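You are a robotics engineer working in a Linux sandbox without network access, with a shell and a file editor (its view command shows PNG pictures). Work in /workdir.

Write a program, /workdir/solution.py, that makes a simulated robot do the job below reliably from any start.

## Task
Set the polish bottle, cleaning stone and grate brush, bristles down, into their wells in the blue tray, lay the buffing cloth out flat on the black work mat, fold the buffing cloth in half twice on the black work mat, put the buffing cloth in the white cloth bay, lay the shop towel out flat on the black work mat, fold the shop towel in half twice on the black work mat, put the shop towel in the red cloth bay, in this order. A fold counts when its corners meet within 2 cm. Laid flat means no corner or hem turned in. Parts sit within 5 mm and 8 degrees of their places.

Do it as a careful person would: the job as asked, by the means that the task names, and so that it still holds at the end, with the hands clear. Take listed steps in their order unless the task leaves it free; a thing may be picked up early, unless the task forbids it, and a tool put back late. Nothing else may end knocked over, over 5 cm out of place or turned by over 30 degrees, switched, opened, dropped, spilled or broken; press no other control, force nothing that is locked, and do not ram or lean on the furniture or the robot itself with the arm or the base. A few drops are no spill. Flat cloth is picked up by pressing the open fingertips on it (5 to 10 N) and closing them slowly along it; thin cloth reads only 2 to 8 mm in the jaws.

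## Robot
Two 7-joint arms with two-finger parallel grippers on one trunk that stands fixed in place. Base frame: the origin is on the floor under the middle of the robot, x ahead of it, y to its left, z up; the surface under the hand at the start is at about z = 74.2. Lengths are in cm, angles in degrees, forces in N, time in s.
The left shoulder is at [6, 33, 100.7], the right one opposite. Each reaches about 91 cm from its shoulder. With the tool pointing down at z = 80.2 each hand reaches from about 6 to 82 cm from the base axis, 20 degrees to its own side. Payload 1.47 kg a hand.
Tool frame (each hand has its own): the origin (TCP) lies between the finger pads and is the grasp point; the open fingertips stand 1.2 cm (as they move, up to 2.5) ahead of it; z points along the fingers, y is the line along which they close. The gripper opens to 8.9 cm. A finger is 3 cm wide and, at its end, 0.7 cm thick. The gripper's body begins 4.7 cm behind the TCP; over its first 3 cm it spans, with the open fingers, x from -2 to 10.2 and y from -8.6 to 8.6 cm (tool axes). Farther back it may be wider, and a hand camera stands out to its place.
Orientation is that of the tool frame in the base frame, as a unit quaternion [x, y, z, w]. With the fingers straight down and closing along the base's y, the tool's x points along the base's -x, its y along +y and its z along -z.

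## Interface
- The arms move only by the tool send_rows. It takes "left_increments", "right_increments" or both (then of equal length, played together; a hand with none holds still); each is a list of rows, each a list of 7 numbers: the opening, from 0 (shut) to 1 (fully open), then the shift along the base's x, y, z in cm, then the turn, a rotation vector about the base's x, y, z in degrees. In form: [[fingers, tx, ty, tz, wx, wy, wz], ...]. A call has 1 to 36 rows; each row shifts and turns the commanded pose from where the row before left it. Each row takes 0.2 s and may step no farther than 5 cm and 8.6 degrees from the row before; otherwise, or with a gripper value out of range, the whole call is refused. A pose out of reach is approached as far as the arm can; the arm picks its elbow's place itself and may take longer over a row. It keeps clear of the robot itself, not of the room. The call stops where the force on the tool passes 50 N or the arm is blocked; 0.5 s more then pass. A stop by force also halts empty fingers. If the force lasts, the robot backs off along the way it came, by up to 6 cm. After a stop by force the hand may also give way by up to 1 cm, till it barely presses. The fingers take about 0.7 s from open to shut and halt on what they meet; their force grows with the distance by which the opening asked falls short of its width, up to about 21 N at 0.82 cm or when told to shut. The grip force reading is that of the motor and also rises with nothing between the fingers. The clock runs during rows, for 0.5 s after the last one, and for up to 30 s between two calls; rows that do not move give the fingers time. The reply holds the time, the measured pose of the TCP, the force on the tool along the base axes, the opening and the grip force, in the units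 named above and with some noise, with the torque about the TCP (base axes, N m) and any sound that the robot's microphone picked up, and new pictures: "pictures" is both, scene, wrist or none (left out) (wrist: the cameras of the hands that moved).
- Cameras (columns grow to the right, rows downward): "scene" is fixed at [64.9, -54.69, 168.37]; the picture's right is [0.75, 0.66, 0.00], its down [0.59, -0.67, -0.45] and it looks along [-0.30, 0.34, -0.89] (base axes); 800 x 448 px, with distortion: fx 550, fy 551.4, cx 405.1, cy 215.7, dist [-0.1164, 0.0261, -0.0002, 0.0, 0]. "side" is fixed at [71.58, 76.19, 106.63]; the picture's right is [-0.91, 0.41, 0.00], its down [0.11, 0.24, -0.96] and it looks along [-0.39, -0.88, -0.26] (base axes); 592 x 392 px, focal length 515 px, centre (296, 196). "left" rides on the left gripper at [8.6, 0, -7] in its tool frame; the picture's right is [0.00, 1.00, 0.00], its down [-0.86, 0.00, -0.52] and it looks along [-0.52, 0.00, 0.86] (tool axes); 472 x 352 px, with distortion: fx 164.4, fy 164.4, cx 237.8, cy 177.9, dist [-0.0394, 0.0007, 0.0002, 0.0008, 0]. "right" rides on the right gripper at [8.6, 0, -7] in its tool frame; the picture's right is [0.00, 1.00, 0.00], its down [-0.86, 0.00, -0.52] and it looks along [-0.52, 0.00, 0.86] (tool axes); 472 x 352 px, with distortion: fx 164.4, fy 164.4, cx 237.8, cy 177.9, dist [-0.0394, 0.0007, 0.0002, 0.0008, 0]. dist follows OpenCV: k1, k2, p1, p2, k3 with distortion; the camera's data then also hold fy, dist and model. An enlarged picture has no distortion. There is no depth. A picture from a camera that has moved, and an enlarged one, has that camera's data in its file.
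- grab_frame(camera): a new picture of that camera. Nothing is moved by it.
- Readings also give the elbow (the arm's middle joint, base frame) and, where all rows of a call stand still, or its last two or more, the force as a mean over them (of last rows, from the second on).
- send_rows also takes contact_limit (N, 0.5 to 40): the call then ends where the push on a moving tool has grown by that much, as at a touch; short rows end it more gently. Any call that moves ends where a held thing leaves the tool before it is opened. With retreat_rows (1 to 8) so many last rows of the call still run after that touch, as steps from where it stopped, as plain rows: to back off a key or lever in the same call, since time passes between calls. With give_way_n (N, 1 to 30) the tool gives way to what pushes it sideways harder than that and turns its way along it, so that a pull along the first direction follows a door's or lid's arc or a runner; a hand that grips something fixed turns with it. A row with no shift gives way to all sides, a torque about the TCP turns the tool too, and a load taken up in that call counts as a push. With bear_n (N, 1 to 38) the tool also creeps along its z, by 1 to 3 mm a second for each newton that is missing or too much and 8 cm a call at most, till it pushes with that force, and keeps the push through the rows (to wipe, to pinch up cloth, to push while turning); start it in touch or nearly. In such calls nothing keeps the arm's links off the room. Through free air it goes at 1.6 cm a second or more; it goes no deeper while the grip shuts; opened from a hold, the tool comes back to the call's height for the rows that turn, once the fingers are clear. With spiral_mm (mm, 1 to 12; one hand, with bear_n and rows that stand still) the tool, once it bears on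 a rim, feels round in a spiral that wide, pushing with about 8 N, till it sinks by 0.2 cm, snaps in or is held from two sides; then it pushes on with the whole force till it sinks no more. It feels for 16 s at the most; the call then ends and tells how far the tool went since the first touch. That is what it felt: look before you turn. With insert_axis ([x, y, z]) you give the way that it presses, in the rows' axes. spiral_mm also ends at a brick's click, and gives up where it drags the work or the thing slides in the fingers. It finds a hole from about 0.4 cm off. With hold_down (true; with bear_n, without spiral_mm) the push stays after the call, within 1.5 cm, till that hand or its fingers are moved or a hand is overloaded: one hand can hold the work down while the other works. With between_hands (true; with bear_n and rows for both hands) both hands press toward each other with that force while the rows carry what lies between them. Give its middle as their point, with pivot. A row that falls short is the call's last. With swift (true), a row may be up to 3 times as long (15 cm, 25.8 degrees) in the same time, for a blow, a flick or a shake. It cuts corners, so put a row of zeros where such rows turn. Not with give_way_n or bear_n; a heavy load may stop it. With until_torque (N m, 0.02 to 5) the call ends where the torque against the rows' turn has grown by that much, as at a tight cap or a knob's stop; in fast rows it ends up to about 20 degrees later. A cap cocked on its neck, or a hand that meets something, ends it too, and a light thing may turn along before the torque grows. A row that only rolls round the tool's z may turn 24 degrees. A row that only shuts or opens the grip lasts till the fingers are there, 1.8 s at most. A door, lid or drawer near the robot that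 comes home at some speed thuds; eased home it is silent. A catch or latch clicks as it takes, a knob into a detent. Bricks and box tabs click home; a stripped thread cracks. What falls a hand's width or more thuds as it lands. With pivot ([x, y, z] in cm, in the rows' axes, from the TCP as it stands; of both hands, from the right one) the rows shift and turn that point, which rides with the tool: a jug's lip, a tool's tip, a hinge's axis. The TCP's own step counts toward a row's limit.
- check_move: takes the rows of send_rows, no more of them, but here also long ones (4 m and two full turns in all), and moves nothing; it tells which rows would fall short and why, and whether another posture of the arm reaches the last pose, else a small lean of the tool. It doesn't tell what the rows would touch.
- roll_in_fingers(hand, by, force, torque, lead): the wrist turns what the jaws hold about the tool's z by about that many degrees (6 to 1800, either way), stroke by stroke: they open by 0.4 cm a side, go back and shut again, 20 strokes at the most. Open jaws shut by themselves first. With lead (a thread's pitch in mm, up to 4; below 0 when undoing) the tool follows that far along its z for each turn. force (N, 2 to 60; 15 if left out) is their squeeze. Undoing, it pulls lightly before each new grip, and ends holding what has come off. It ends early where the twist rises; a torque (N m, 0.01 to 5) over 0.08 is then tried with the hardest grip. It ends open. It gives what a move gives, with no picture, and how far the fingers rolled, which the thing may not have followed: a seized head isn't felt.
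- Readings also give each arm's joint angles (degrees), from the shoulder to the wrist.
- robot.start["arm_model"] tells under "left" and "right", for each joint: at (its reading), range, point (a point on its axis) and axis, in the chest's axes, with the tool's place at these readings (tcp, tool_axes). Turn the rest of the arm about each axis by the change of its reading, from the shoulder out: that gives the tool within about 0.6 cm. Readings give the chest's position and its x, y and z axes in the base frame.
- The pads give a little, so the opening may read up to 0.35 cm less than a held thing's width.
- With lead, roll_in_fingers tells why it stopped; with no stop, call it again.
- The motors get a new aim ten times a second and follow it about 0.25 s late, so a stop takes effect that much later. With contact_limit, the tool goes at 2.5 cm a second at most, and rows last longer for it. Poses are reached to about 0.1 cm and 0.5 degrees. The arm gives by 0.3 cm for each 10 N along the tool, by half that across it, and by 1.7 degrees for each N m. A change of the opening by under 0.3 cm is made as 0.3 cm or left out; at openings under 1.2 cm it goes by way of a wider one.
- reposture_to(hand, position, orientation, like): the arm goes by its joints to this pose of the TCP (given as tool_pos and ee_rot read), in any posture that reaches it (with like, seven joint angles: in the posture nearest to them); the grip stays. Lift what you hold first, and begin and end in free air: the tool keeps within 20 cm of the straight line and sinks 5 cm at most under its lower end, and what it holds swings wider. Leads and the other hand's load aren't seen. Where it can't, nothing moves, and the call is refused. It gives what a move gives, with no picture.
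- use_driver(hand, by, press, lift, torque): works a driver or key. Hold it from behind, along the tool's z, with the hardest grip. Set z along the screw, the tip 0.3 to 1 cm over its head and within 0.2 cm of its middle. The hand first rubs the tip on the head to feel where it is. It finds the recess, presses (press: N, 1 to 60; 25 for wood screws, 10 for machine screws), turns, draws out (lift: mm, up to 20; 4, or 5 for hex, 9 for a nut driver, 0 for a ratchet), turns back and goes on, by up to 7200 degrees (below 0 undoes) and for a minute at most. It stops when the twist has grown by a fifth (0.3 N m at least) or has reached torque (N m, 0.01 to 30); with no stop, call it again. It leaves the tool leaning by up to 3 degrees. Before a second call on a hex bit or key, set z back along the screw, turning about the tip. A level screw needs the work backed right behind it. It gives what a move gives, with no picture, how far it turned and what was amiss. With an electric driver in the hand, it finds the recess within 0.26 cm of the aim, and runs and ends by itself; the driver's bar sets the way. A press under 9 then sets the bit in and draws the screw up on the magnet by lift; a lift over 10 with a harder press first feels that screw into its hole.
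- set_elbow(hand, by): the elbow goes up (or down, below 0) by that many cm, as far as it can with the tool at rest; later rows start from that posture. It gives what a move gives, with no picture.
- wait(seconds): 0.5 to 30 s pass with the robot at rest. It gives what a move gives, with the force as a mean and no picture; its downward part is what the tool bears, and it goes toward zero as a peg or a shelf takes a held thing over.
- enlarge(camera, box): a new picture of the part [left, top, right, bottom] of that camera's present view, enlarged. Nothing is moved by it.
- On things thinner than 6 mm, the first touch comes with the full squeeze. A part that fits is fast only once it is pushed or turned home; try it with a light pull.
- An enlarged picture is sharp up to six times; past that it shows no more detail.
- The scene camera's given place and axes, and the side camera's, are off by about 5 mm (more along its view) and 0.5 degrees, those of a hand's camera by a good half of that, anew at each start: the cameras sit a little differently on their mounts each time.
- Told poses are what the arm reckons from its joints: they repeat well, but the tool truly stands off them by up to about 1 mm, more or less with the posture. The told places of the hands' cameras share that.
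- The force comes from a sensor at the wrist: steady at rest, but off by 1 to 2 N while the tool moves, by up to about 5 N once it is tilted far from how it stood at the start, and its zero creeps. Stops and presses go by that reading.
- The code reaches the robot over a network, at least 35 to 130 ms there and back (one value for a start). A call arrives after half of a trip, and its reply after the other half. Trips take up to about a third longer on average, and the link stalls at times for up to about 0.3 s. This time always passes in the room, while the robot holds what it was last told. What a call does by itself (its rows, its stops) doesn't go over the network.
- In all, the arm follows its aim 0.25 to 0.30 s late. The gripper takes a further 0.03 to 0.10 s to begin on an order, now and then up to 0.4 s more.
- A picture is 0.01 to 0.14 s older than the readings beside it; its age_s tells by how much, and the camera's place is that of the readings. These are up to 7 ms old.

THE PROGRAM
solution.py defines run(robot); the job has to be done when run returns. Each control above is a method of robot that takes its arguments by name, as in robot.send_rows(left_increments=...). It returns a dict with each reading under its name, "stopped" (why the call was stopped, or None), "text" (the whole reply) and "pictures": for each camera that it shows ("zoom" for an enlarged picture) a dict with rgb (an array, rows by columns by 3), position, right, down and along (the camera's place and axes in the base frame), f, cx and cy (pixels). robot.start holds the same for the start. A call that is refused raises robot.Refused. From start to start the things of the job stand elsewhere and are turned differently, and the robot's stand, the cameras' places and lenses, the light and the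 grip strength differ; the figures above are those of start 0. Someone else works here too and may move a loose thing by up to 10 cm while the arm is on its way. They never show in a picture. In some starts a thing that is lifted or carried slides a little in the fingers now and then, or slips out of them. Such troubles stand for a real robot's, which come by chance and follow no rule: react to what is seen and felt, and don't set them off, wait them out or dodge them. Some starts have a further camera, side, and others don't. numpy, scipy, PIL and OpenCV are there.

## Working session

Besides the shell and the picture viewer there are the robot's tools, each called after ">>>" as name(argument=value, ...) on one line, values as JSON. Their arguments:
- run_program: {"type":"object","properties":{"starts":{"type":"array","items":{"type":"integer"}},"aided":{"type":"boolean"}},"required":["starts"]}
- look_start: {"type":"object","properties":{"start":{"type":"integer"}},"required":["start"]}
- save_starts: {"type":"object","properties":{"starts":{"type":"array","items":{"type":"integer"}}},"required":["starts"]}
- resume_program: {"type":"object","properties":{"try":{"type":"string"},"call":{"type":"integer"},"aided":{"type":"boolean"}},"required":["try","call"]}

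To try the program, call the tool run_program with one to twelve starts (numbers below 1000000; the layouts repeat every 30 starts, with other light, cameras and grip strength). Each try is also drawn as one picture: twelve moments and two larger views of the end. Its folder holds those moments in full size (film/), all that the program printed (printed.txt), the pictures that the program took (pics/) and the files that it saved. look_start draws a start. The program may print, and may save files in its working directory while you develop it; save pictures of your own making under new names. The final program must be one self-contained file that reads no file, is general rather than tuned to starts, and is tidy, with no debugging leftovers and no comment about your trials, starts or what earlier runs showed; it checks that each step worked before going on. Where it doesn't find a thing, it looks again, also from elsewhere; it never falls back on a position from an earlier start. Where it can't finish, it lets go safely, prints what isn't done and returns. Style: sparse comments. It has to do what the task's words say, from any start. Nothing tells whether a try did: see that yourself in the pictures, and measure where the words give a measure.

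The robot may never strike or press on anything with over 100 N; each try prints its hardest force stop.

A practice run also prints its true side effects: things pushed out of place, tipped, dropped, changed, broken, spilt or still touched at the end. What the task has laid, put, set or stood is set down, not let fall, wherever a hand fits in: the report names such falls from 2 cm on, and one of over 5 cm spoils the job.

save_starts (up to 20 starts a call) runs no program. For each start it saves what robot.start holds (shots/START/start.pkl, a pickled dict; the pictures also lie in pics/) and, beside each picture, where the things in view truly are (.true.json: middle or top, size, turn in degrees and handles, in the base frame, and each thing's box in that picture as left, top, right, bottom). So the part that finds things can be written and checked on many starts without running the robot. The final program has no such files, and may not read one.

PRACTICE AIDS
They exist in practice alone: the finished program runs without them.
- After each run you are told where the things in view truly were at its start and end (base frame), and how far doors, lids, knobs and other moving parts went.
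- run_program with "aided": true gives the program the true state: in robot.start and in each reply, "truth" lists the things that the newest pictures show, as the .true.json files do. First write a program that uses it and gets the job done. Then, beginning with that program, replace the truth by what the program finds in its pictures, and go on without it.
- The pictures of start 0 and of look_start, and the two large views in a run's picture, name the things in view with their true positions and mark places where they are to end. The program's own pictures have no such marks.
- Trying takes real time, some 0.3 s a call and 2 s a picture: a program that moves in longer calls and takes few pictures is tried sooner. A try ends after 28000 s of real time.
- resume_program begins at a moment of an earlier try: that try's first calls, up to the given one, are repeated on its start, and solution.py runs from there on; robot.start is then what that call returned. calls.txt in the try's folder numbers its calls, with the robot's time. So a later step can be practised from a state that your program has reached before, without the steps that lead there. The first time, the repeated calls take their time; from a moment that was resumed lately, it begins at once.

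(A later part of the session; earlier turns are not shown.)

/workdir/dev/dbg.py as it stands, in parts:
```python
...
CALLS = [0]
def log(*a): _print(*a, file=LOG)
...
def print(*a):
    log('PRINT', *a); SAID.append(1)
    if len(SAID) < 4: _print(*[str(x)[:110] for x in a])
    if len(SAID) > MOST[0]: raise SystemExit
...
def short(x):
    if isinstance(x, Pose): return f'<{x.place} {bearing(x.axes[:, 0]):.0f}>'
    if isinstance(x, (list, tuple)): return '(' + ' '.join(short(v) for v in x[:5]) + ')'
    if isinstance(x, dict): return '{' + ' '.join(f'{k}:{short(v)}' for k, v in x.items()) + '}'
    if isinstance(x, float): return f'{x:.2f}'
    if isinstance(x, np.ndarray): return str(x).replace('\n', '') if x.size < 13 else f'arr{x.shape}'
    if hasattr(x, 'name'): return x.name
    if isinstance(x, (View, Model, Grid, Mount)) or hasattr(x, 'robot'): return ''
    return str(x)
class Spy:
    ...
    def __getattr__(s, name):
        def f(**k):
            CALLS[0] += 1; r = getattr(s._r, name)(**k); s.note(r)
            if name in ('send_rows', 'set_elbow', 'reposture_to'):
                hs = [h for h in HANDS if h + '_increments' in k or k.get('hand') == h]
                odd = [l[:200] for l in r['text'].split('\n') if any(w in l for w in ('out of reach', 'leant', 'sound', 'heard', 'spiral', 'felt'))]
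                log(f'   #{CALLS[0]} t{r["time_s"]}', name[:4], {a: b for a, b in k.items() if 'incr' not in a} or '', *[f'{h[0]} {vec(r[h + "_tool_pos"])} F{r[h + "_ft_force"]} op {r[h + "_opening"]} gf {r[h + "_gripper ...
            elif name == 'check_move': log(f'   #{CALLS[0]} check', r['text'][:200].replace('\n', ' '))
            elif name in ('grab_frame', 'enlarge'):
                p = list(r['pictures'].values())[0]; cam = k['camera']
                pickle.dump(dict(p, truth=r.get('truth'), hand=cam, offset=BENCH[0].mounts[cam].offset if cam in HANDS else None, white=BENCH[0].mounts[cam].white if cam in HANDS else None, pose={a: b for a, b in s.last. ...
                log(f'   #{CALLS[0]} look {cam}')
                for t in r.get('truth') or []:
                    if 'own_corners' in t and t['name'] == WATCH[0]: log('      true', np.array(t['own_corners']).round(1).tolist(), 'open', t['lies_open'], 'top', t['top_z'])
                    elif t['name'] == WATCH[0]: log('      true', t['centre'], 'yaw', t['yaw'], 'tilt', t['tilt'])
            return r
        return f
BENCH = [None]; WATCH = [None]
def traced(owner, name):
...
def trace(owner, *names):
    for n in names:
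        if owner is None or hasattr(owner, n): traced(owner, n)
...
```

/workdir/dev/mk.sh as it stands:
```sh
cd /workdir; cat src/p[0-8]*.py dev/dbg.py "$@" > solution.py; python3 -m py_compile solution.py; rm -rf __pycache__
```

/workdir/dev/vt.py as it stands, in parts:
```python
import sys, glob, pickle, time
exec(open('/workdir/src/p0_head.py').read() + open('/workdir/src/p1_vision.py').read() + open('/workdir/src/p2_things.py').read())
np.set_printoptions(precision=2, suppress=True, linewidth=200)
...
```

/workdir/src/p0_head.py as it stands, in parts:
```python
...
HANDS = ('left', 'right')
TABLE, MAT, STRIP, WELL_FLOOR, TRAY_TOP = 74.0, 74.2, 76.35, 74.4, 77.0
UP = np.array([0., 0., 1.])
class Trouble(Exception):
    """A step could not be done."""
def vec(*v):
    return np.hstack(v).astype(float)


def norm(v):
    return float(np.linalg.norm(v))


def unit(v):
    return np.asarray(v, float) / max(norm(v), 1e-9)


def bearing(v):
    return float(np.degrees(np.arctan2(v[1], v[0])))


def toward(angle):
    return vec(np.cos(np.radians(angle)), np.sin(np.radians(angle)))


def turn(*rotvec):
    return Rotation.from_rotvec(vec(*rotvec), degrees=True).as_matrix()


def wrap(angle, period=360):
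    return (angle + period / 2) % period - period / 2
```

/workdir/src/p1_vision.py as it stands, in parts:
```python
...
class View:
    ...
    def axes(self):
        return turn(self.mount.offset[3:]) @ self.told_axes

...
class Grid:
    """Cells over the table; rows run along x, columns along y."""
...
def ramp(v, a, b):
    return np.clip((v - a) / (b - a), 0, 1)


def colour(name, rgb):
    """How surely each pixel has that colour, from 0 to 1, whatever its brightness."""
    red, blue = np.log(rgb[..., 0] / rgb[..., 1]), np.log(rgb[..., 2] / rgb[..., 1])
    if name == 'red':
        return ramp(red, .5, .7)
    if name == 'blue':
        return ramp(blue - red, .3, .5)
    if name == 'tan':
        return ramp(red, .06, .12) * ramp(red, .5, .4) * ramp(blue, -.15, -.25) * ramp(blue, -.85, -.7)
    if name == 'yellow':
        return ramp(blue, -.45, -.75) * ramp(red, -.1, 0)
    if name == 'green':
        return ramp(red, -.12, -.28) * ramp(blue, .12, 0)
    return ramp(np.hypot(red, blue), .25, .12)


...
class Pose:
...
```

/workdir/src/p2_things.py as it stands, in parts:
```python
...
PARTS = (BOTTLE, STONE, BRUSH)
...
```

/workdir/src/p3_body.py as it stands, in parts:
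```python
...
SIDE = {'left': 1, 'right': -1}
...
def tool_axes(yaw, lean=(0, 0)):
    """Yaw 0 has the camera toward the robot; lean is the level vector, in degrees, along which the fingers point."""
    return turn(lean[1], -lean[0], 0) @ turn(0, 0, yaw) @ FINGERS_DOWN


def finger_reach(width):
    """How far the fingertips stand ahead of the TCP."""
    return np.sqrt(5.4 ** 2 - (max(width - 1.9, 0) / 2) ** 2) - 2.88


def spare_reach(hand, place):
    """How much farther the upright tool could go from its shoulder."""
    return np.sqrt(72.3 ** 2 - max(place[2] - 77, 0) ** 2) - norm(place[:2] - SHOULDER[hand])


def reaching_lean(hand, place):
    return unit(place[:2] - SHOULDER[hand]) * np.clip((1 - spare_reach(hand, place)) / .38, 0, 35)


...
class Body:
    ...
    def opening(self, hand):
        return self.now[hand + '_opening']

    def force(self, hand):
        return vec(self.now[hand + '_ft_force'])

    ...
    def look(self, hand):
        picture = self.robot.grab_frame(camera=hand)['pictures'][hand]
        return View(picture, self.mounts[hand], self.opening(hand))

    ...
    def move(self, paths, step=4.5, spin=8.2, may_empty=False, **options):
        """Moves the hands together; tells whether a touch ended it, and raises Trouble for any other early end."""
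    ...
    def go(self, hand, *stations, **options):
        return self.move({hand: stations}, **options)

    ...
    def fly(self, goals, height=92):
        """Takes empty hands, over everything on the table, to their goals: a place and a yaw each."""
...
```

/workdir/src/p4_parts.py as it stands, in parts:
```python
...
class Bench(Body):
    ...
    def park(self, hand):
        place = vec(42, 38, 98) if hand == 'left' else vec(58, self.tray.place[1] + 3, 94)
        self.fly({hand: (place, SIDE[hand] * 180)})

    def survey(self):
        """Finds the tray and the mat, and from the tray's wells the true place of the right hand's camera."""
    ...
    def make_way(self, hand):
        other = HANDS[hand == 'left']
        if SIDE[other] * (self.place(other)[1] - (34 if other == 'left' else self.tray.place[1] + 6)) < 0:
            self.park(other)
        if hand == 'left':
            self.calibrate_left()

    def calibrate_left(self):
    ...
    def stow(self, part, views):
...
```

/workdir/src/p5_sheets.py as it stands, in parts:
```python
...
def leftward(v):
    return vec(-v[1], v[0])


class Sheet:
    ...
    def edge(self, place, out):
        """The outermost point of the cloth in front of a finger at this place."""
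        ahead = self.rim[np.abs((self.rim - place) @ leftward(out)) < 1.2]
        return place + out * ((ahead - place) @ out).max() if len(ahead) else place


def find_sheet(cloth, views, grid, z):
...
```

View /workdir/view/m.png

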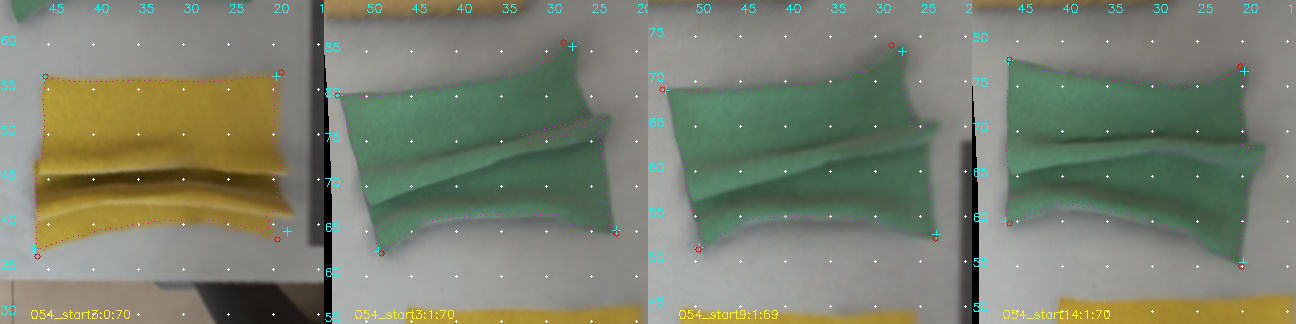

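```bash
cd /workdir; python3 - <<'E'
p='src/p1_vision.py'; s=open(p).read()
s=s.replace("return ramp(red, -.12, -.28) * ramp(blue, .12, 0)","return ramp(red + blue, -.18, -.38) * ramp(red, -.02, -.12) * ramp(blue, .05, -.05)")
s=s.replace("return ramp(blue, -.45, -.75) * ramp(red, -.1, 0)","return ramp(blue, -.45, -.68) * ramp(red, -.1, 0)")
open(p,'w').write(s)
E
cat > src/p6_cloth.py <<'E'


# ---------------------------------------------------------------- handling cloth

INSET, BITE = 1.7, 3.3
AHEAD = vec(1, 0)


class Grip:
    """A pinch at a cloth's edge: one finger rests on the cloth, the other sweeps the edge toward it."""

    def __init__(self, edge, out, yaw, layers=1):
        self.edge, self.out, self.yaw, self.layers = edge, out, yaw, layers
        self.bite = BITE + .3 * (layers > 2)
        self.widths = np.linspace(self.bite + 1.3, .7, 10)

    def station(self, width, above=0):
        """The hand leans just enough for the outer finger to reach the floor beside the cloth."""
        drop, steepest = {1: (.11, 2.5), 2: (.165, 3.5), 4: (.25, 4.5)}[self.layers]
        lean = -self.out * min(np.degrees(drop / (width + .7)), steepest)
        _, across, along = tool_axes(self.yaw, lean).T
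        pad = vec(self.edge - self.out * self.bite, MAT - .1 + drop + above)
        place = pad - along * finger_reach(width) + across * np.sign(across[:2] @ self.out) * width / 2
        return dict(to=place, yaw=self.yaw, lean=lean, width=width)

    def sweep(self):
        stations = [self.station(width) for width in self.widths]
        return [dict(rows=3)] + [dict(by=(b['to'] - a['to']) * (1, 1, 0), lean=b['lean'], width=b['width']) for a, b in zip(stations, stations[1:])]


class Folder(Bench):
    def __init__(self, robot):
        super().__init__(robot)
        self.last_seen = None

    def work_spot(self):
        """Where the middle of a spread cloth is best: on the mat, in easy reach, and away from the bottle."""
        x, y = self.mat.place[:2]
        return vec(np.clip(45, x - 2.5, x + 2.5), y + 1.2)

    def see(self, cloth, views, around):
        low = np.maximum(around - 26, self.mat.place[:2] - (23, 50))
        high = np.minimum(around + 26, self.mat.place[:2] + (40, 59))
        return find_sheet(cloth, views, Grid(low, high, .15), MAT + .1)

    def look_over(self, around, height):
        x = np.clip(around[0], 40, 56)
        if around[1] > self.mat.place[1] + 12:
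            self.make_way('left')
            goals = {'left': (vec(x, around[1], height + 8), 270)}
        else:
            y = max(around[1], self.mat.place[1] - 8)
            goals = {'left': (vec(x, y + 12, height), 270), 'right': (vec(x, y - 12, height), -90)}
        self.fly(goals, 90)
        return [self.look(hand) for hand in goals]

    def inspect(self, cloth):
        """The cloth's whole outline, sought first where it was last known to be."""
        mat = self.mat.place[:2]
        for around in (self.last_seen, mat + (0, 34), mat, mat + (14, 36), mat + (0, 18), mat - (0, 15)):
            views = []
            for height in (94, 97, 100):
                views = views + self.look_over(around, height)
                sheet = self.see(cloth, views, around)
                if not sheet:
                    break
                around = self.last_seen = sheet.centre
                if sheet.is_whole:
                    return sheet
        raise Trouble(f'the {cloth.name} is not to be found')

    def aim(self, cloth, sheet, grips_on):
        """Hovers over the grips that grips_on names for an outline, and returns them as seen from there."""
        grips = grips_on(sheet)
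        self.fly({h: (vec(g.station(4)['to'][:2], 86), g.yaw) for h, g in grips.items()}, 86)
        closer = self.see(cloth, sheet.views + [self.look(h) for h in grips], sheet.centre)
        if not closer or max(norm(grips[h].edge - g.edge) for h, g in grips_on(closer).items()) > 1.5:
            raise Trouble('the cloth is not where it was')
        return grips_on(closer)

    def pinch(self, grips):
        self.move({h: [g.station(g.widths[0], above) for above in (4, .8)] for h, g in grips.items()})
        self.move({h: [dict(g.station(g.widths[0], .25), rows=2), dict(rows=1)] for h, g in grips.items()})
        self.move({h: g.sweep() for h, g in grips.items()}, bear_n=6)
        self.move({h: [dict(by=-.22 * self.axes(h)[:, 2], rows=2)] for h in grips})
        loose = list(grips)
        for _ in range(4):
            self.move({h: [dict(width=0)] for h in loose})
            loose = [h for h in loose if self.now[h + '_gripper_force'] < 11]
            if not loose:
                break
            self.move({h: [dict(width=self.opening(h) + .4)] for h in loose})
        self.check_pinch(grips)

    def check_pinch(self, hands):
        if any(self.opening(h) < .08 or self.width[h] > 0 for h in hands):
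            raise Trouble('the cloth is not in the fingers')

    def corner_grip(self, hand, sheet, side, end, yaw, layers=1):
        """The grip on that side of the outline, at its first (0) or second (1) corner."""
        out = sheet.outs[side]
        place = sheet.corners[(side + end) % 4] + leftward(out) * (INSET - .5 * (layers > 1)) * (1 - 2 * end)
        return Grip(sheet.edge(place, out), out, yaw + wrap(bearing(out) + 90 - yaw, 180), layers)

    def far_grips(self, sheet):
        return {'right': self.corner_grip('right', sheet, 1, 0, -90), 'left': self.corner_grip('left', sheet, 1, 1, 270)}

    def tighten(self, most):
        """Draws the hem between the hands straight, and returns half their distance."""
        along = unit(self.place('left') - self.place('right'))
        self.move({h: [dict(by=SIDE[h] * along * most / 2, rows=int(most / .25))] for h in HANDS}, contact_limit=2)
        pull = (self.force('right') - self.force('left')) @ along / 2
        self.move({h: [dict(by=-SIDE[h] * along * np.clip((pull - .5) * .04, 0, .3), rows=2)] for h in HANDS})
        self.check_pinch(HANDS)
        return norm(self.place('left') - self.place('right')) / 2

    def carry_hem(self, half, stations, **options):
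        """Moves the hem between the hands through stations of its middle, its outward bearing, and a lean along that."""
        paths = {h: [] for h in HANDS}
        for middle, angle, lean in stations:
            for h, yaw in zip(HANDS, (270, -90)):
                place = middle + vec(leftward(toward(angle)), 0) * SIDE[h] * half
                paths[h].append(dict(to=place, yaw=yaw + angle, lean=toward(angle) * lean + reaching_lean(h, place) * (place[2] > 85)))
        self.move(paths, **options)
        self.check_pinch(HANDS)

    def drop_edge(self, hands, out, width, run):
        """Opens the fingers just above the cloth's place and moves on, so that the edge unrolls."""
        self.move({h: [dict(by=vec(out * run, 0), width=width, rows=2), dict(by=vec(out * 3, .3), rows=3), dict(by=4 * UP)] for h in hands}, may_empty=True)

    def fetch(self, cloth, sheet):
        """Drags the cloth by a right corner with the left hand, so that the right hand can reach its far hem."""
        mat, spot = self.mat.place[:2], self.work_spot()
        by_far_corner = abs(sheet.corners[FAR_RIGHT][0] - mat[0]) < abs(sheet.corners[NEAR_RIGHT][0] - mat[0])
        side, end = (1, 0) if by_far_corner else (3, 1)
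        self.make_way('left')
        grip = self.aim(cloth, sheet, lambda s: {'left': self.corner_grip('left', s, side, end, 270)})['left']
        self.pinch({'left': grip})
        goal = vec(min(grip.edge[0] + 1, mat[0] + 12), mat[1] + 8) if by_far_corner else spot + (-12, -9)
        self.last_seen = sheet.centre + goal - grip.edge
        self.go('left', dict(z=78.3, rows=2), dict(to=vec(goal, 78.3), lean=(0, 0)), step=2)
        self.check_pinch(['left'])
        self.drop_edge(['left'], grip.out, 4, 2)

    def spread(self, cloth, sheet):
        """Lifts the cloth by its far corners till it hangs free, and lays it out trailing."""
        self.pinch(self.aim(cloth, sheet, self.far_grips))
        self.move({h: [dict(by=vec(-sheet.outs[1], 3))] for h in HANDS}, step=2)
        half = self.tighten(3)
        spot = self.last_seen = self.work_spot()
        middle, angle = (self.place('left') + self.place('right')) / 2, bearing(self.place('left') - self.place('right')) - 90
        over = vec(max(middle[0] - 10, 36), middle[1] - 2, 104)
        self.carry_hem(half, [(over, angle, 0), (vec(spot - (18, 0), 104), 0, 0)], step=3)
        self.carry_hem(half, [(vec(spot + (x, 0), z), 0, 0) for x, z in ((-13, 101.5), (5, 84), (11, 79.3))], step=2)
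        self.move({h: [dict(by=(2, 0, 0), width=4), dict(by=(1, 0, 1), rows=2), dict(by=4 * UP)] for h in HANDS}, may_empty=True)

    def first_fold(self, cloth, sheet):
        """Far corners onto near corners."""
        self.pinch(self.aim(cloth, sheet, self.far_grips))
        out = unit(sheet.outs[1] - sheet.outs[3])
        self.move({h: [dict(by=vec(-out * 1.5, 3))] for h in HANDS}, step=2)
        half = self.tighten(1.5)
        goal, angle = sheet.corners[[NEAR_LEFT, NEAR_RIGHT]].mean(0), bearing(-sheet.outs[3])
        self.carry_hem(half, [(vec(goal + toward(angle) * s, z), angle, lean) for s, z, lean in FLIP], step=2)
        self.drop_edge(HANDS, -toward(angle), 2.4, .8)


FLIP = ((20.8, 83.5, 0), (15.9, 86.5, 0), (9.9, 85, 5), (6, 80.5, 12), (2.6, 78.3, 12))
E
cat >> dev/dbg.py <<'E'
trace(Folder, 'inspect', 'aim', 'pinch', 'tighten', 'fetch', 'spread', 'first_fold', 'second_fold', 'put_away', 'smooth', 'lay_out', 'pack', 'unfold', 'adjust', 'drop_cloth')
def state(b): log('STATE', CALLS[0], repr(dict(tray=(b.tray.place.tolist(), bearing(b.tray.axes[:, 0])), mat=(b.mat.place.tolist(), bearing(b.mat.axes[:, 0])), mounts={h: (m.offset.tolist(), m.white.tolist()) for h, m in b.mounts.items()})))
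def restore(robot, S):
    b = Folder(Spy(robot)); BENCH[0] = b; b.seated = list(PARTS)
    b.tray, b.mat = (Pose(S[k][0], turn(0, 0, S[k][1])) for k in ('tray', 'mat'))
    for h, (o, w) in S['mounts'].items(): b.mounts[h].offset, b.mounts[h].white = vec(o), np.float32(w)
    b.last_seen = b.work_spot(); state(b); return b
def zoom(b, h, box=(100, 60, 372, 260)): b.robot.enlarge(camera=h, box=list(box))
def scene(b, X, rad=22):
    p = b.robot.grab_frame(camera='scene')['pictures']['scene'] if not hasattr(b, 'cam') else b.cam; b.cam = p
    d = vec(X) - p['position']; z = d @ p['along']; u = p['cx'] + p['f'] * (d @ p['right']) / z; v = p['cy'] + p['f'] * (d @ p['down']) / z; w = p['f'] * rad / z
    b.robot.enlarge(camera='scene', box=[int(max(0, u - w)), int(max(0, v - w * .7)), int(min(800, u + w)), int(min(448, v + w * .7))])
E
python3 - <<'E'
p='/workdir/dev/dbg.py'; s=open(p).read()
s=s.replace("    if hasattr(x, 'name'): return x.name\n","""    if isinstance(x, Sheet): return f'[area {x.area:.0f} corners {x.corners.round(1).tolist()} sides {x.sides} gaps {x.gaps}]'
    if isinstance(x, Grip): return f'[{x.edge} yaw {x.yaw:.0f}]'
    if callable(x): return ''
    if hasattr(x, 'name'): return x.name
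""")
s=s.replace("""if 'own_corners' in t and t['name'] == WATCH[0]: log('      true', np.array(t['own_corners']).round(1).tolist(), 'open', t['lies_open'], 'top', t['top_z'])""",
"""if 'own_corners' in t and t['name'] == WATCH[0]:
                        c = np.array(t['own_corners']); D = lambda *p: vec([np.linalg.norm(c[i] - c[j]) for i, j in p]).round(1)
                        line = f"      true {str(c.round(1).tolist()).replace(' ', '')} d {D((0, 1), (1, 2), (2, 3), (3, 0), (0, 2), (1, 3))} open {t['lies_open']} top {t['top_z']}"
                        if line != getattr(s, 'line', 0): log(line)
                        s.line = line""")
open(p,'w').write(s)
E
cat > dev/r3.py <<'E'
def run(robot):
    b = Folder(Spy(robot)); BENCH[0] = b
    try:
        views = b.survey()
        for part in PARTS: b.stow(part, views)
        b.park('right'); b.calibrate_left(); state(b)
        for cloth in CLOTHS[:1]:
            b.last_seen = b.mat.place[:2] + (0, 34)
            sheet = b.inspect(cloth)
            if spare_reach('right', b.far_grips(sheet)['right'].station(4)['to']) < .7:
                b.fetch(cloth, sheet); sheet = b.inspect(cloth)
            b.spread(cloth, sheet); sheet = b.inspect(cloth); state(b)
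            b.first_fold(cloth, sheet); sheet = b.inspect(cloth); state(b)
    except Exception: print(traceback.format_exc()[-100:]); log(traceback.format_exc())
E
sh dev/mk.sh dev/r3.py
```

```text
(no output)
```

>>> run_program(starts=[0,3,9], aided=true)

```text
start 0: the program ran to its end; ended at 227 s after 123 calls; force stops 0; side effects: none; picture: runs/055_start0/film.png
truly, at the start (base frame, cm): polish bottle middle [46.0, -0.5, 80.1], turned 168.0 degrees; cleaning stone middle [33.0, -6.5, 76.3], turned -17.0 degrees; grate brush middle [51.1, -21.3, 76.1], turned -60.0 degrees; buffing cloth middle [29.9, 26.3, 74.5], its own corners [[19.6, 39.8, 74.1], [20.8, 13.5, 74.1], [39.4, 12.4, 74.1], [40.0, 38.9, 74.1]], 64% lying open; black work mat top [40.6, -11.1, 74.2], turned -90.0 degrees; white cloth bay top [31.6, -45.3, 74.3], turned -90.0 degrees; shop towel middle [59.6, 26.7, 74.9], its own corners [[54.1, 40.9, 74.1], [45.8, 15.9, 74.2], [67.5, 12.9, 74.1], [72.2, 38.2, 74.1]], 61% lying open; red cloth bay top [49.6, -45.3, 74.3], turned -90.0 degrees; care kit tray middle [40.6, -42.1, 75.5], turned -90.0 degrees
truly, at the end (base frame, cm): polish bottle middle [27.8, -32.5, 80.3], turned 168.0 degrees; cleaning stone middle [36.6, -32.5, 76.5], turned -90.0 degrees; grate brush middle [50.1, -32.5, 76.3], turned -90.0 degrees; buffing cloth middle [36.5, -9.1, 74.4], its own corners [[29.3, 4.6, 74.3], [30.2, -23.0, 74.3], [30.9, -22.4, 75.8], [31.9, 5.0, 75.5]], 49% lying open; black work mat top [40.6, -11.1, 74.2], turned -90.0 degrees; white cloth bay top [31.6, -45.3, 74.3], turned -90.0 degrees; shop towel middle [59.6, 26.7, 74.9], its own corners [[54.1, 40.9, 74.1], [45.8, 15.9, 74.2], [67.5,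 12.9, 74.1], [72.2, 38.2, 74.1]], 61% lying open; red cloth bay top [49.6, -45.3, 74.3], turned -90.0 degrees; care kit tray middle [40.6, -42.1, 75.5], turned -90.0 degrees
grate brush: stopped in row 11 (right hand): the held thing left the tool; the commanded pose is now the measu

start 3: the program ran to its end; ended at 216 s after 119 calls; force stops 0; side effects: none; picture: runs/055_start3/film.png
truly, at the start (base frame, cm): polish bottle middle [64.3, -3.0, 80.1], turned 178.0 degrees; cleaning stone middle [56.7, 7.2, 76.3], turned 52.0 degrees; grate brush middle [49.4, -6.0, 76.1], turned 103.0 degrees; buffing cloth middle [47.0, 32.6, 74.6], its own corners [[36.5, 46.2, 74.1], [38.3, 19.6, 74.1], [56.9, 19.1, 74.1], [56.5, 45.3, 74.1]], 62% lying open; black work mat top [55.6, -1.1, 74.2], turned -90.0 degrees; white cloth bay top [46.6, -35.3, 74.3], turned -90.0 degrees; shop towel middle [73.2, 37.6, 74.8], its own corners [[62.5, 48.4, 74.1], [64.8, 22.3, 74.1], [86.0, 28.1, 74.1], [80.1, 53.2, 74.1]], 61% lying open; red cloth bay top [64.6, -35.3, 74.3], turned -90.0 degrees; care kit tray middle [55.6, -32.1, 75.5], turned -90.0 degrees
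truly, at the end (base frame, cm): polish bottle middle [42.9, -22.5, 80.3], turned 178.0 degrees; cleaning stone middle [51.6, -22.5, 76.5], turned 90.0 degrees; grate brush middle [65.1, -22.5, 76.3], turned 90.0 degrees; buffing cloth middle [47.4, 0.8, 74.7], its own corners [[40.7, 14.5, 74.4], [42.4, -13.4, 74.3], [45.3, -12.5, 74.5], [42.4, 14.5, 75.8]], 44% lying open; black work mat top [55.6, -1.1, 74.2], turned -90.0 degrees; white cloth bay top [46.6, -35.3, 74.3], turned -90.0 degrees; shop towel middle [48.8, 16.3, 75.5], its own corners [[49.7, 9.1, 74.3], [43.5, 7.7, 75.7], [41.4, 12.8, 74.4], [45.0, 26.7, 74.1]], 25% lying open; red cloth bay top [64.6, -35.3, 74.3], turned -90.0 degrees; care kit tray middle [55.6, -32.1, 75.5], turned -90.0 degrees

start 9: the program ran to its end; ended at 198 s after 105 calls; force stops 0; side effects: buff cloth is still touched; picture: runs/055_start9/film.png
truly, at the start (base frame, cm): polish bottle middle [46.0, 8.9, 80.1], turned 34.0 degrees; cleaning stone middle [59.8, 9.8, 76.3], turned 100.0 degrees; grate brush middle [42.6, -1.7, 76.1], turned 109.0 degrees; buffing cloth middle [35.0, 39.1, 74.6], its own corners [[24.5, 52.5, 74.1], [26.0, 26.3, 74.1], [44.7, 25.4, 74.1], [44.8, 51.5, 74.1]], 62% lying open; black work mat top [45.6, 3.9, 74.2], turned -90.0 degrees; white cloth bay top [36.6, -30.3, 74.3], turned -90.0 degrees; shop towel middle [61.6, 38.3, 74.8], its own corners [[51.3, 49.6, 74.1], [52.5, 23.3, 74.2], [74.0, 28.2, 74.1], [69.1, 53.6, 74.1]], 60% lying open; red cloth bay top [54.6, -30.3, 74.3], turned -90.0 degrees; care kit tray middle [45.6, -27.1, 75.5], turned -90.0 degrees
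truly, at the end (base frame, cm): polish bottle middle [32.9, -17.6, 80.3], turned 34.0 degrees; cleaning stone middle [41.4, -17.5, 76.5], turned 90.0 degrees; grate brush middle [55.0, -17.4, 76.3], turned 90.0 degrees; buffing cloth middle [45.4, 5.6, 74.4], its own corners [[31.8, 20.3, 74.3], [31.1, -7.3, 74.3], [54.6, -8.7, 74.3], [56.7, 18.6, 74.7]], 90% lying open; black work mat top [45.6, 3.9, 74.2], turned -90.0 degrees; white cloth bay top [36.6, -30.3, 74.3], turned -90.0 degrees; shop towel middle [61.6, 38.3, 74.8], its own corners [[51.3, 49.6, 74.1], [52.5, 23.3, 74.2], [74.0, 28.2, 74.1], [69.1, 53.6, 74.1]], 60% lying open; red cloth bay top [54.6, -30.3, 74.3], turned -90.0 degrees; care kit tray middle [45.6, -27.1, 75.5], turned -90.0 degrees; polish carton middle [85.2, 49.1, 80.5], turned -88.0 degrees
aise Trouble('the cloth is not in the fingers')
<run_path>.Trouble: the cloth is not in the fingers
```

```bash
cd /workdir; cat > dev/lg.sh <<'E'
# usage: lg.sh run [from-pattern] -> the cloth part of a log, shortened
awk -v p="${2:-STATE}" '$0 ~ p {f=1} f' /workdir/runs/$1/log.txt | grep -v "^  File\|^    [a-z~^]\|^Traceback" | sed -E 's/ ey [-0-9]+ j7 [-0-9]+ J\[[^]]*\]//g; s/^STATE ([0-9]+).*/STATE \1/; s/ send / /; s/ +/ /g; s/\[ /[/g; s/, /,/g' | cut -c1-${3:-210}
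E
sh dev/lg.sh 055_start3; sh dev/lg.sh 055_start9 spread | grep -v "^ #.*look"; sh dev/lg.sh 055_start0 | grep "true\|inspect\|STATE"
```

```text
STATE 69
inspect (buffing cloth)
calibrate_left ()
 #70 t136.2 l [55.7 32.96 102.01] F[0.4,-0.2,0.1] op 8.88 gf 0.1 
 #71 look left
 true [[36.5,46.2,74.1],[38.3,19.6,74.1],[56.9,19.1,74.1],[56.5,45.3,74.1]] d [26.7 18.6 26.2 20. 33.9 31.5] open 0.62 top 76.9
 -> inspect [area 436 corners [[39.2,18.5],[56.6,19.6],[56.3,45.6],[37.0,46.5]] sides [17.44 26.05 19.26 28.08] gaps [1.86 0.36 0.26 0.39]]
fetch (buffing cloth [area 436 corners [[39.2,18.5],[56.6,19.6],[56.3,45.6],[37.0,46.5]] sides [17.44 26.05 19.26 28.08] gaps [1.86 0.36 0.26 0.39]])
calibrate_left ()
aim (buffing cloth [area 436 corners [[39.2,18.5],[56.6,19.6],[56.3,45.6],[37.0,46.5]] sides [17.44 26.05 19.26 28.08] gaps [1.86 0.36 0.26 0.39]] )
 #72 t138.1 l [55.36 21.3 85.96] F[0.5,-0.3,-0.1] op 8.88 gf 0.0 
 #73 look left
 -> aim {left:[[56.72 21.07] yaw 271]}
pinch ({left:[[56.72 21.07] yaw 271]})
 #74 t139.4 l [55.75 21.01 77.31] F[0.7,0.1,-0.3] op 4.6 gf 0.0 
 #75 t140.6 l [55.83 21.07 76.83] F[0.6,0.3,-0.1] op 4.6 gf 0.0 
 #76 t143.7 {'bear_n': 6} l [54.05 21.04 76.59] F[1.7,-0.1,5.2] op 0.52 gf 1.3 
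 #77 t144.7 l [53.93 21.06 76.62] F[1.1,-0.3,2.5] op 0.52 gf 0.1 
 #78 t145.7 l [53.85 21.1 76.62] F[0.8,-0.2,3.0] op 0.2 gf 27.7 
 #79 t148.3 l [57.73 6.99 78.16] F[0.6,0.0,-0.1] op 0.2 gf 28.2 
 #80 t150.9 l [62.69 7.08 82.4 ] F[0.5,0.2,-0.3] op 3.96 gf 0.1 
inspect (buffing cloth)
calibrate_left ()
 #81 t153.7 l [48.04 18.5 102.04] F[0.1,0.0,-0.1] op 3.96 gf 0.1 
 #82 look left
 true [[43.9,40.4,74.1],[35.8,15.3,74.1],[58.9,4.5,74.3],[66.7,30.3,74.1]] d [26.4 25.5 27. 24.9 38.9 34.3] open 0.87 top 76.7
calibrate_left ()
 #83 t154.9 l [51.61 21.78 105.03] F[0.4,-0.1,-0.4] op 3.96 gf 0.1 
 #84 look left
 -> inspect [area 622 corners [[35.8,16.6],[58.8,4.0],[66.9,30.1],[44.3,40.2]] sides [26.15 27.31 24.77 25.12] gaps [0.19 0.45 0.24 0.08]]
spread (buffing cloth [area 622 corners [[35.8,16.6],[58.8,4.0],[66.9,30.1],[44.3,40.2]] sides [26.15 27.31 24.77 25.12] gaps [0.19 0.45 0.24 0.08]])
aim (buffing cloth [area 622 corners [[35.8,16.6],[58.8,4.0],[66.9,30.1],[44.3,40.2]] sides [26.15 27.31 24.77 25.12] gaps [0.19 0.45 0.24 0.08]] )
 #85 t158.2 l [65.13 28.84 86.12] F[0.3,0.0,0.0] op 3.96 gf 0.2 r [57.97 6. 85.95] F[-0.1,0.2,0.0] op 4.12 gf 0.0 
 #86 look right
 #87 look left
 -> aim {right:[[58.89 5.5 ] yaw -107] left:[[66.21 28.49] yaw 253]}
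pinch ({right:[[58.89 5.5 ] yaw -107] left:[[66.21 28.49] yaw 253]})
 #88 t159.7 l [65.4 28.75 77.43] F[0.8,0.1,-0.1] op 4.6 gf 0.1 r [58.04 5.76 77.52] F[0.0,-0.1,0.8] op 4.56 gf 0.0 
 #89 t161.7 l [65.17 28.75 76.61] F[0.5,0.2,0.7] op 4.6 gf 0.1 r [57.98 5.75 76.66] F[1.0,0.8,2.3] op 4.56 gf 0.0 
 #90 t164.7 {'bear_n': 6} l [63.61 29.29 76.68] F[1.7,-0.6,6.2] op 0.8 gf 0.8 r [56.56 6.23 76.91] F[4.2,-1.1,6.7] op 0.96 gf 7.8 
 #91 t165.8 l [63.51 29.36 76.69] F[1.7,-0.1,3.4] op 0.8 gf 1.0 r [56.37 6.23 76.94] F[3.2,-0.2,4.7] op 0.92 gf 7.3 
 #92 t166.8 l [63.43 29.31 76.69] F[1.6,0.3,2.6] op 0.32 gf 27.9 r [56.42 6.33 77.28] F[3.9,-2.0,8.3] op 0.2 gf 27.6 
 #93 t168.6 l [62.39 29.61 79.44] F[0.5,0.2,-0.3] op 0.32 gf 28.1 r [55.21 6.68 79.73] F[0.0,0.0,0.1] op 0.2 gf 27.5 
tighten (3)
 #94 t170.5 {'contact_limit': 2} l [62.57 30.05 79.4 ] F[0.3,-1.3,-0.3] op 0.32 gf 28.4 r [55.13 6.12 79.72] F[0.2,1.7,0.0] op 0.2 gf 27.7 7 (left hand): the force on the tool changed by as much as w
 #95 t171.6 l [62.45 30.07 79.39] F[0.3,-1.1,-0.6] op 0.32 gf 27.8 r [55.13 6.14 79.73] F[0.2,1.5,-0.1] op 0.2 gf 28.2 
 -> tighten 12.51
 #96 t175.6 l [35.26 12.69 104.04] F[0.7,-0.5,-1.0] op 0.32 gf 27.9 r [35.15 -12.26 103.97] F[0.1,0.9,0.2] op 0.2 gf 27.5 
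 #97 t181.0 l [64.19 12.78 79.18] F[0.4,-0.5,-0.4] op 0.32 gf 27.9 r [64.11 -12.19 79.25] F[0.0,0.8,-0.1] op 0.2 gf 27.5 
 #98 t183.4 l [67.15 12.77 84.19] F[0.3,0.2,-0.5] op 4.0 gf 0.1 r [67.11 -12.21 84.25] F[0.0,0.2,0.0] op 4.0 gf 0.1 
inspect (buffing cloth)
 #99 t185.4 l [53.28 12.17 94.07] F[0.5,0.3,0.0] op 4.0 gf 0.1 r [53.25 -11.81 94.07] F[0.1,0.1,0.7] op 4.0 gf 0.0 
 #100 look left
 true [[40.7,14.6,74.3],[41.8,-13.4,74.3],[67.0,-12.6,74.3],[65.8,14.5,75.5]] d [28. 25.2 27.2 25.1 37.8 36.8] open 0.93 top 76.6
 #101 look right
 -> inspect [area 628 corners [[42.0,-13.2],[67.8,-12.6],[67.8,14.1],[41.1,13.9]] sides [25.83 26.71 26.72 27.11] gaps [0.14 0.33 0.33 0.29]]
STATE 101
first_fold (buffing cloth [area 628 corners [[42.0,-13.2],[67.8,-12.6],[67.8,14.1],[41.1,13.9]] sides [25.83 26.71 26.72 27.11] gaps [0.14 0.33 0.33 0.29]])
aim (buffing cloth [area 628 corners [[42.0,-13.2],[67.8,-12.6],[67.8,14.1],[41.1,13.9]] sides [25.83 26.71 26.72 27.11] gaps [0.14 0.33 0.33 0.29]] )
 #102 t187.8 l [66.56 12.44 85.94] F[0.6,0.3,-0.6] op 4.0 gf 0.1 r [66.6 -10.83 86.05] F[0.0,0.2,-0.1] op 4.0 gf 0.0 
 #103 look right
 #104 look left
 -> aim {right:[[67.21 -10.97] yaw -89] left:[[66.91 12.33] yaw 271]}
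pinch ({right:[[67.21 -10.97] yaw -89] left:[[66.91 12.33] yaw 271]})
 #105 t189.4 l [66.01 12.32 77.34] F[0.2,0.3,-0.1] op 4.64 gf 0.1 r [66.17 -11.1 77.29] F[0.3,-0.1,0.5] op 4.56 gf 0.0 
 #106 t191.4 l [65.99 12.31 76.78] F[1.2,0.6,1.4] op 4.64 gf 0.3 r [66.33 -10.86 76.75] F[0.4,0.3,0.7] op 4.56 gf 0.1 
 #107 t194.4 {'bear_n': 6} l [64.35 12.16 77.01] F[4.0,-0.4,5.0] op 0.84 gf 9.7 r [64.63 -10.93 76.83] F[0.8,0.3,4.2] op 0.56 gf 0.1 
 #108 t196.0 l [64.22 12.13 77.11] F[2.1,-0.8,4.6] op 0.52 gf 19.1 r [64.49 -10.96 76.83] F[1.1,1.1,2.3] op 0.56 gf 0.1 
 #109 t201.7 l [64.09 12.16 76.97] F[0.3,0.0,4.5] op 0.48 gf 6.6 r [64.45 -10.97 76.82] F[-0.4,0.4,2.9] op 0.2 gf 28.2 
 #110 t203.0 l [64.06 12.14 77.02] F[0.9,0.6,0.6] op 0.92 gf 0.0 
 #111 t204.0 l [64.06 12.14 76.98] F[0.8,0.4,1.3] op 0.28 gf 28.0 
 #112 t205.2 l [62.49 12.26 79.67] F[0.5,0.2,-0.2] op 0.28 gf 27.5 r [62.96 -11.02 79.74] F[0.1,0.4,0.0] op 0.2 gf 28.0 
tighten (1.50)
 #113 t207.0 {'contact_limit': 2} l [62.49 12.6 79.69] F[0.6,-1.2,-0.1] op 0.28 gf 27.9 r [62.99 -11.35 79.74] F[-0.2,1.4,-0.2] op 0.2 gf 27.8 6 (left hand): the force on the tool changed by as much as w
 #114 t208.0 l [62.49 12.6 79.68] F[0.6,-0.9,-0.2] op 0.28 gf 28.0 r [62.98 -11.33 79.73] F[0.0,1.3,0.0] op 0.2 gf 27.9 
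 -> tighten 11.97
 #115 t211.6 l [43.76 12.38 78.3 ] F[0.4,-1.2,-0.1] op 0.28 gf 28.0 r [44.62 -11.48 78.23] F[0.1,1.6,0.0] op 0.2 gf 27.6 
 #116 t213.5 l [39.89 12.26 82.57] F[0.1,0.2,-0.5] op 2.36 gf 0.0 r [40.75 -11.67 82.51] F[0.1,0.3,-0.2] op 2.36 gf 0.1 
inspect (buffing cloth)
 #117 t215.4 l [54.69 12.39 94.06] F[0.4,0.5,-0.3] op 2.36 gf 0.1 r [54.66 -11.57 94.05] F[-0.1,0.1,0.1] op 2.36 gf 0.1 
 #118 look left
 true [[40.7,14.5,74.4],[42.4,-13.4,74.3],[45.3,-12.5,74.5],[42.4,14.5,75.8]] d [28. 3. 27.2 2.2 27.4 27.9] open 0.44 top 77.1
 #119 look right
 -> inspect [area 238 corners [[42.4,-13.1],[53.4,-13.4],[54.2,8.1],[41.0,13.5]] sides [10.96 21.61 14.27 26.68] gaps [0.35 0.41 0.67 0.27]]
STATE 119
spread (buffing cloth [area 432 corners [[27.0,24.9],[44.4,25.7],[44.5,51.5],[25.1,52.9]] sides [17.42 25.82 19.46 28.09] gaps [1.87 0.39 0.27 0.6 ]])
aim (buffing cloth [area 432 corners [[27.0,24.9],[44.4,25.7],[44.5,51.5],[25.1,52.9]] sides [17.42 25.82 19.46 28.09] gaps [1.87 0.39 0.27 0.6 ]] )
 #75 t136.1 l [43.25 49.9 85.92] F[-0.1,0.7,0.5] op 8.89 gf 0.0 r [43.06 27.43 85.84] F[0.5,0.3,0.0] op 4.11 gf 0.0 
 -> aim {right:[[44.38 27.22] yaw -90] left:[[44.51 49.88] yaw 270]}
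pinch ({right:[[44.38 27.22] yaw -90] left:[[44.51 49.88] yaw 270]})
 #78 t138.0 l [43.57 49.84 77.34] F[0.1,0.2,0.1] op 4.55 gf 0.1 r [43.44 27.27 77.41] F[-0.4,0.1,0.1] op 4.6 gf 0.1 
 #79 t139.2 l [43.58 49.89 76.76] F[0.0,0.4,0.4] op 4.55 gf 0.1 r [43.45 27.17 76.81] F[-0.3,0.1,-0.2] op 4.6 gf 0.0 
 #80 t142.2 {'bear_n': 6} l [41.92 49.91 76.57] F[1.2,0.1,5.2] op 0.57 gf 3.5 r [41.7 27.29 76.6 ] F[1.2,0.2,5.6] op 0.44 gf 3.1 
 #81 t143.1 l [41.75 49.93 76.56] F[0.6,0.4,2.4] op 0.47 gf 2.4 r [41.59 27.26 76.58] F[0.5,0.1,3.3] op 0.44 gf 3.5 
 #82 t148.7 l [41.65 49.88 76.55] F[0.6,0.3,2.8] op 0.21 gf 27.9 r [41.59 27.26 76.58] F[0.5,0.1,3.5] op 0.44 gf 3.5 
 #83 t149.5 r [41.61 27.28 76.59] F[0.5,0.2,3.8] op 0.83 gf 0.2 
 #84 t155.1 r [41.59 27.26 76.57] F[-0.1,-0.4,4.0] op 0.21 gf 14.1 
 #85 t156.1 l [40.64 49.89 79.41] F[0.2,0.4,0.1] op 0.21 gf 27.4 r [40.49 27.22 79.27] F[-0.4,0.2,0.1] op 0.21 gf 13.9 
tighten (3)
 #86 t158.5 {'contact_limit': 2} l [40.63 50.57 79.42] F[0.1,-0.9,0.3] op 0.21 gf 27.9 r [40.46 26.57 79.36] F[-0.1,1.5,0.0] op 0.21 gf 14.5 8 (left hand): the force on the tool changed by as much as w
 #87 t159.5 l [40.63 50.58 79.42] F[0.0,-0.8,0.3] op 0.21 gf 27.9 r [40.47 26.59 79.24] F[-0.1,1.2,0.3] op 0.21 gf 14.2 
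 -> tighten 12.00
 #88 t164.2 l [26.9 17.07 104.01] F[0.0,-0.3,0.5] op 0.21 gf 27.9 r [27. -6.9 104.05] F[0.2,1.2,0.2] op 0.21 gf 14.1 
 #89 t168.8 l [56.03 17.06 79.29] F[0.2,-0.9,0.5] op 0.21 gf 28.0 r [56.01 -6.88 79.18] F[0.0,1.0,0.3] op 0.21 gf 14.2 
 #90 t170.9 l [58.96 17.12 84.2 ] F[-0.1,0.5,0.5] op 4.0 gf 0.2 r [58.96 -6.89 84.08] F[-0.4,0.2,0.4] op 4.0 gf 0.0 
inspect (buffing cloth)
 #91 t173.5 l [45.05 17.07 94.1 ] F[0.0,0.5,0.7] op 4.0 gf 0.0 r [45.08 -6.92 94.18] F[-0.1,0.0,-0.3] op 4.0 gf 0.1 
 true [[31.6,20.2,74.3],[31.1,-7.3,74.3],[57.9,-8.9,74.3],[58.5,18.8,74.3]] d [27.5 26.8 27.7 26.9 39.2 37.8] open 0.96 top 75.6
 -> inspect [area 706 corners [[31.2,-7.1],[57.8,-9.1],[58.8,18.3],[31.8,20.2]] sides [26.77 27.43 27.1 27.35] gaps [0.14 0.25 0.48 0.25]]
STATE 93
first_fold (buffing cloth [area 706 corners [[31.2,-7.1],[57.8,-9.1],[58.8,18.3],[31.8,20.2]] sides [26.77 27.43 27.1 27.35] gaps [0.14 0.25 0.48 0.25]])
aim (buffing cloth [area 706 corners [[31.2,-7.1],[57.8,-9.1],[58.8,18.3],[31.8,20.2]] sides [26.77 27.43 27.1 27.35] gaps [0.14 0.25 0.48 0.25]] )
 #94 t175.2 l [57.53 16.67 85.95] F[-0.2,0.7,0.1] op 4.0 gf 0.0 r [56.68 -7.44 85.92] F[-0.6,-0.1,0.6] op 4.0 gf 0.0 
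 -> aim {right:[[57.6 -7.55] yaw -92] left:[[58.15 16.64] yaw 268]}
pinch ({right:[[57.6 -7.55] yaw -92] left:[[58.15 16.64] yaw 268]})
 #97 t177.4 l [57.2 16.66 77.36] F[0.0,0.5,0.5] op 4.63 gf 0.1 r [56.58 -7.52 77.38] F[0.1,0.4,0.4] op 4.63 gf 0.0 
 #98 t178.5 l [57.2 16.63 76.74] F[0.0,0.5,0.5] op 4.63 gf 0.0 r [56.65 -7.49 76.8 ] F[-0.1,0.0,-0.1] op 4.63 gf 0.2 
 #99 t181.5 {'bear_n': 6} l [55.77 16.72 76.94] F[4.0,-0.2,7.0] op 0.81 gf 9.8 r [55.07 -7.38 76.78] F[3.0,-0.1,4.6] op 0.6 gf 3.4 
 #100 t182.5 l [55.57 16.72 77. ] F[2.7,-0.1,4.5] op 0.75 gf 9.1 r [54.87 -7.37 76.8 ] F[1.6,0.0,2.9] op 0.6 gf 2.8 
 #101 t188.1 l [55.57 16.72 77. ] F[2.6,0.1,4.7] op 0.75 gf 8.8 r [54.87 -7.37 76.8 ] F[1.9,-0.2,3.3] op 0.6 gf 2.6 
 #102 t190.6 l [55.61 16.75 77.13] F[0.0,0.4,0.6] op 1.2 gf 0.0 r [54.78 -7.37 76.79] F[1.0,-0.3,2.7] op 0.99 gf 0.0 
 #103 t196.2 l [55.6 16.75 77.13] F[0.0,0.5,0.7] op 0.0 gf 22.7 r [54.71 -7.37 76.75] F[0.5,-0.3,2.9] op 0.23 gf 7.0 
 #104 t197.2 r [54.74 -7.37 76.76] F[1.0,-0.3,3.1] op 0.65 gf 0.1 
 #105 t198.2 r [54.69 -7.36 76.75] F[-0.8,-0.3,3.2] op 0.21 gf 26.2 
PRINT aise Trouble('the cloth is not in the fingers')
<run_path>.Trouble: the cloth is not in the fingers

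<run_path>.Trouble: the cloth is not in the fingers

STATE 84
inspect (buffing cloth)
 true [[19.6,39.8,74.1],[20.8,13.5,74.1],[39.4,12.4,74.1],[40.0,38.9,74.1]] d [26.3 18.6 26.5 20.4 33.8 31.8] open 0.64 top 76.7
 -> inspect [area 449 corners [[21.2,13.2],[39.0,12.6],[39.7,38.9],[19.9,40.4]] sides [17.81 26.32 19.8 27.27] gaps [0.62 0.33 0.21 0.71]]
inspect (buffing cloth)
 true [[29.4,4.5,74.3],[29.5,-22.8,74.3],[56.3,-24.0,74.3],[56.6,3.6,74.3]] d [27.3 26.8 27.6 27.2 39.2 37.8] open 0.94 top 75.6
 -> inspect [area 700 corners [[29.6,-22.6],[56.1,-24.3],[56.6,3.3],[29.6,4.3]] sides [26.6 27.61 27.04 26.91] gaps [0.2 0.24 0.41 0.17]]
STATE 103
inspect (buffing cloth)
 true [[29.3,4.6,74.3],[30.2,-23.0,74.3],[30.9,-22.4,75.8],[31.9,5.0,75.5]] d [27.6 1.8 27.4 2.9 27.1 28.1] open 0.49 top 75.8
 -> inspect [area 357 corners [[30.4,-22.8],[43.3,-23.6],[43.5,4.1],[29.4,4.8]] sides [12.94 27.74 14.12 27.61] gaps [0.14 0.52 0.76 0.48]]
STATE 123
```

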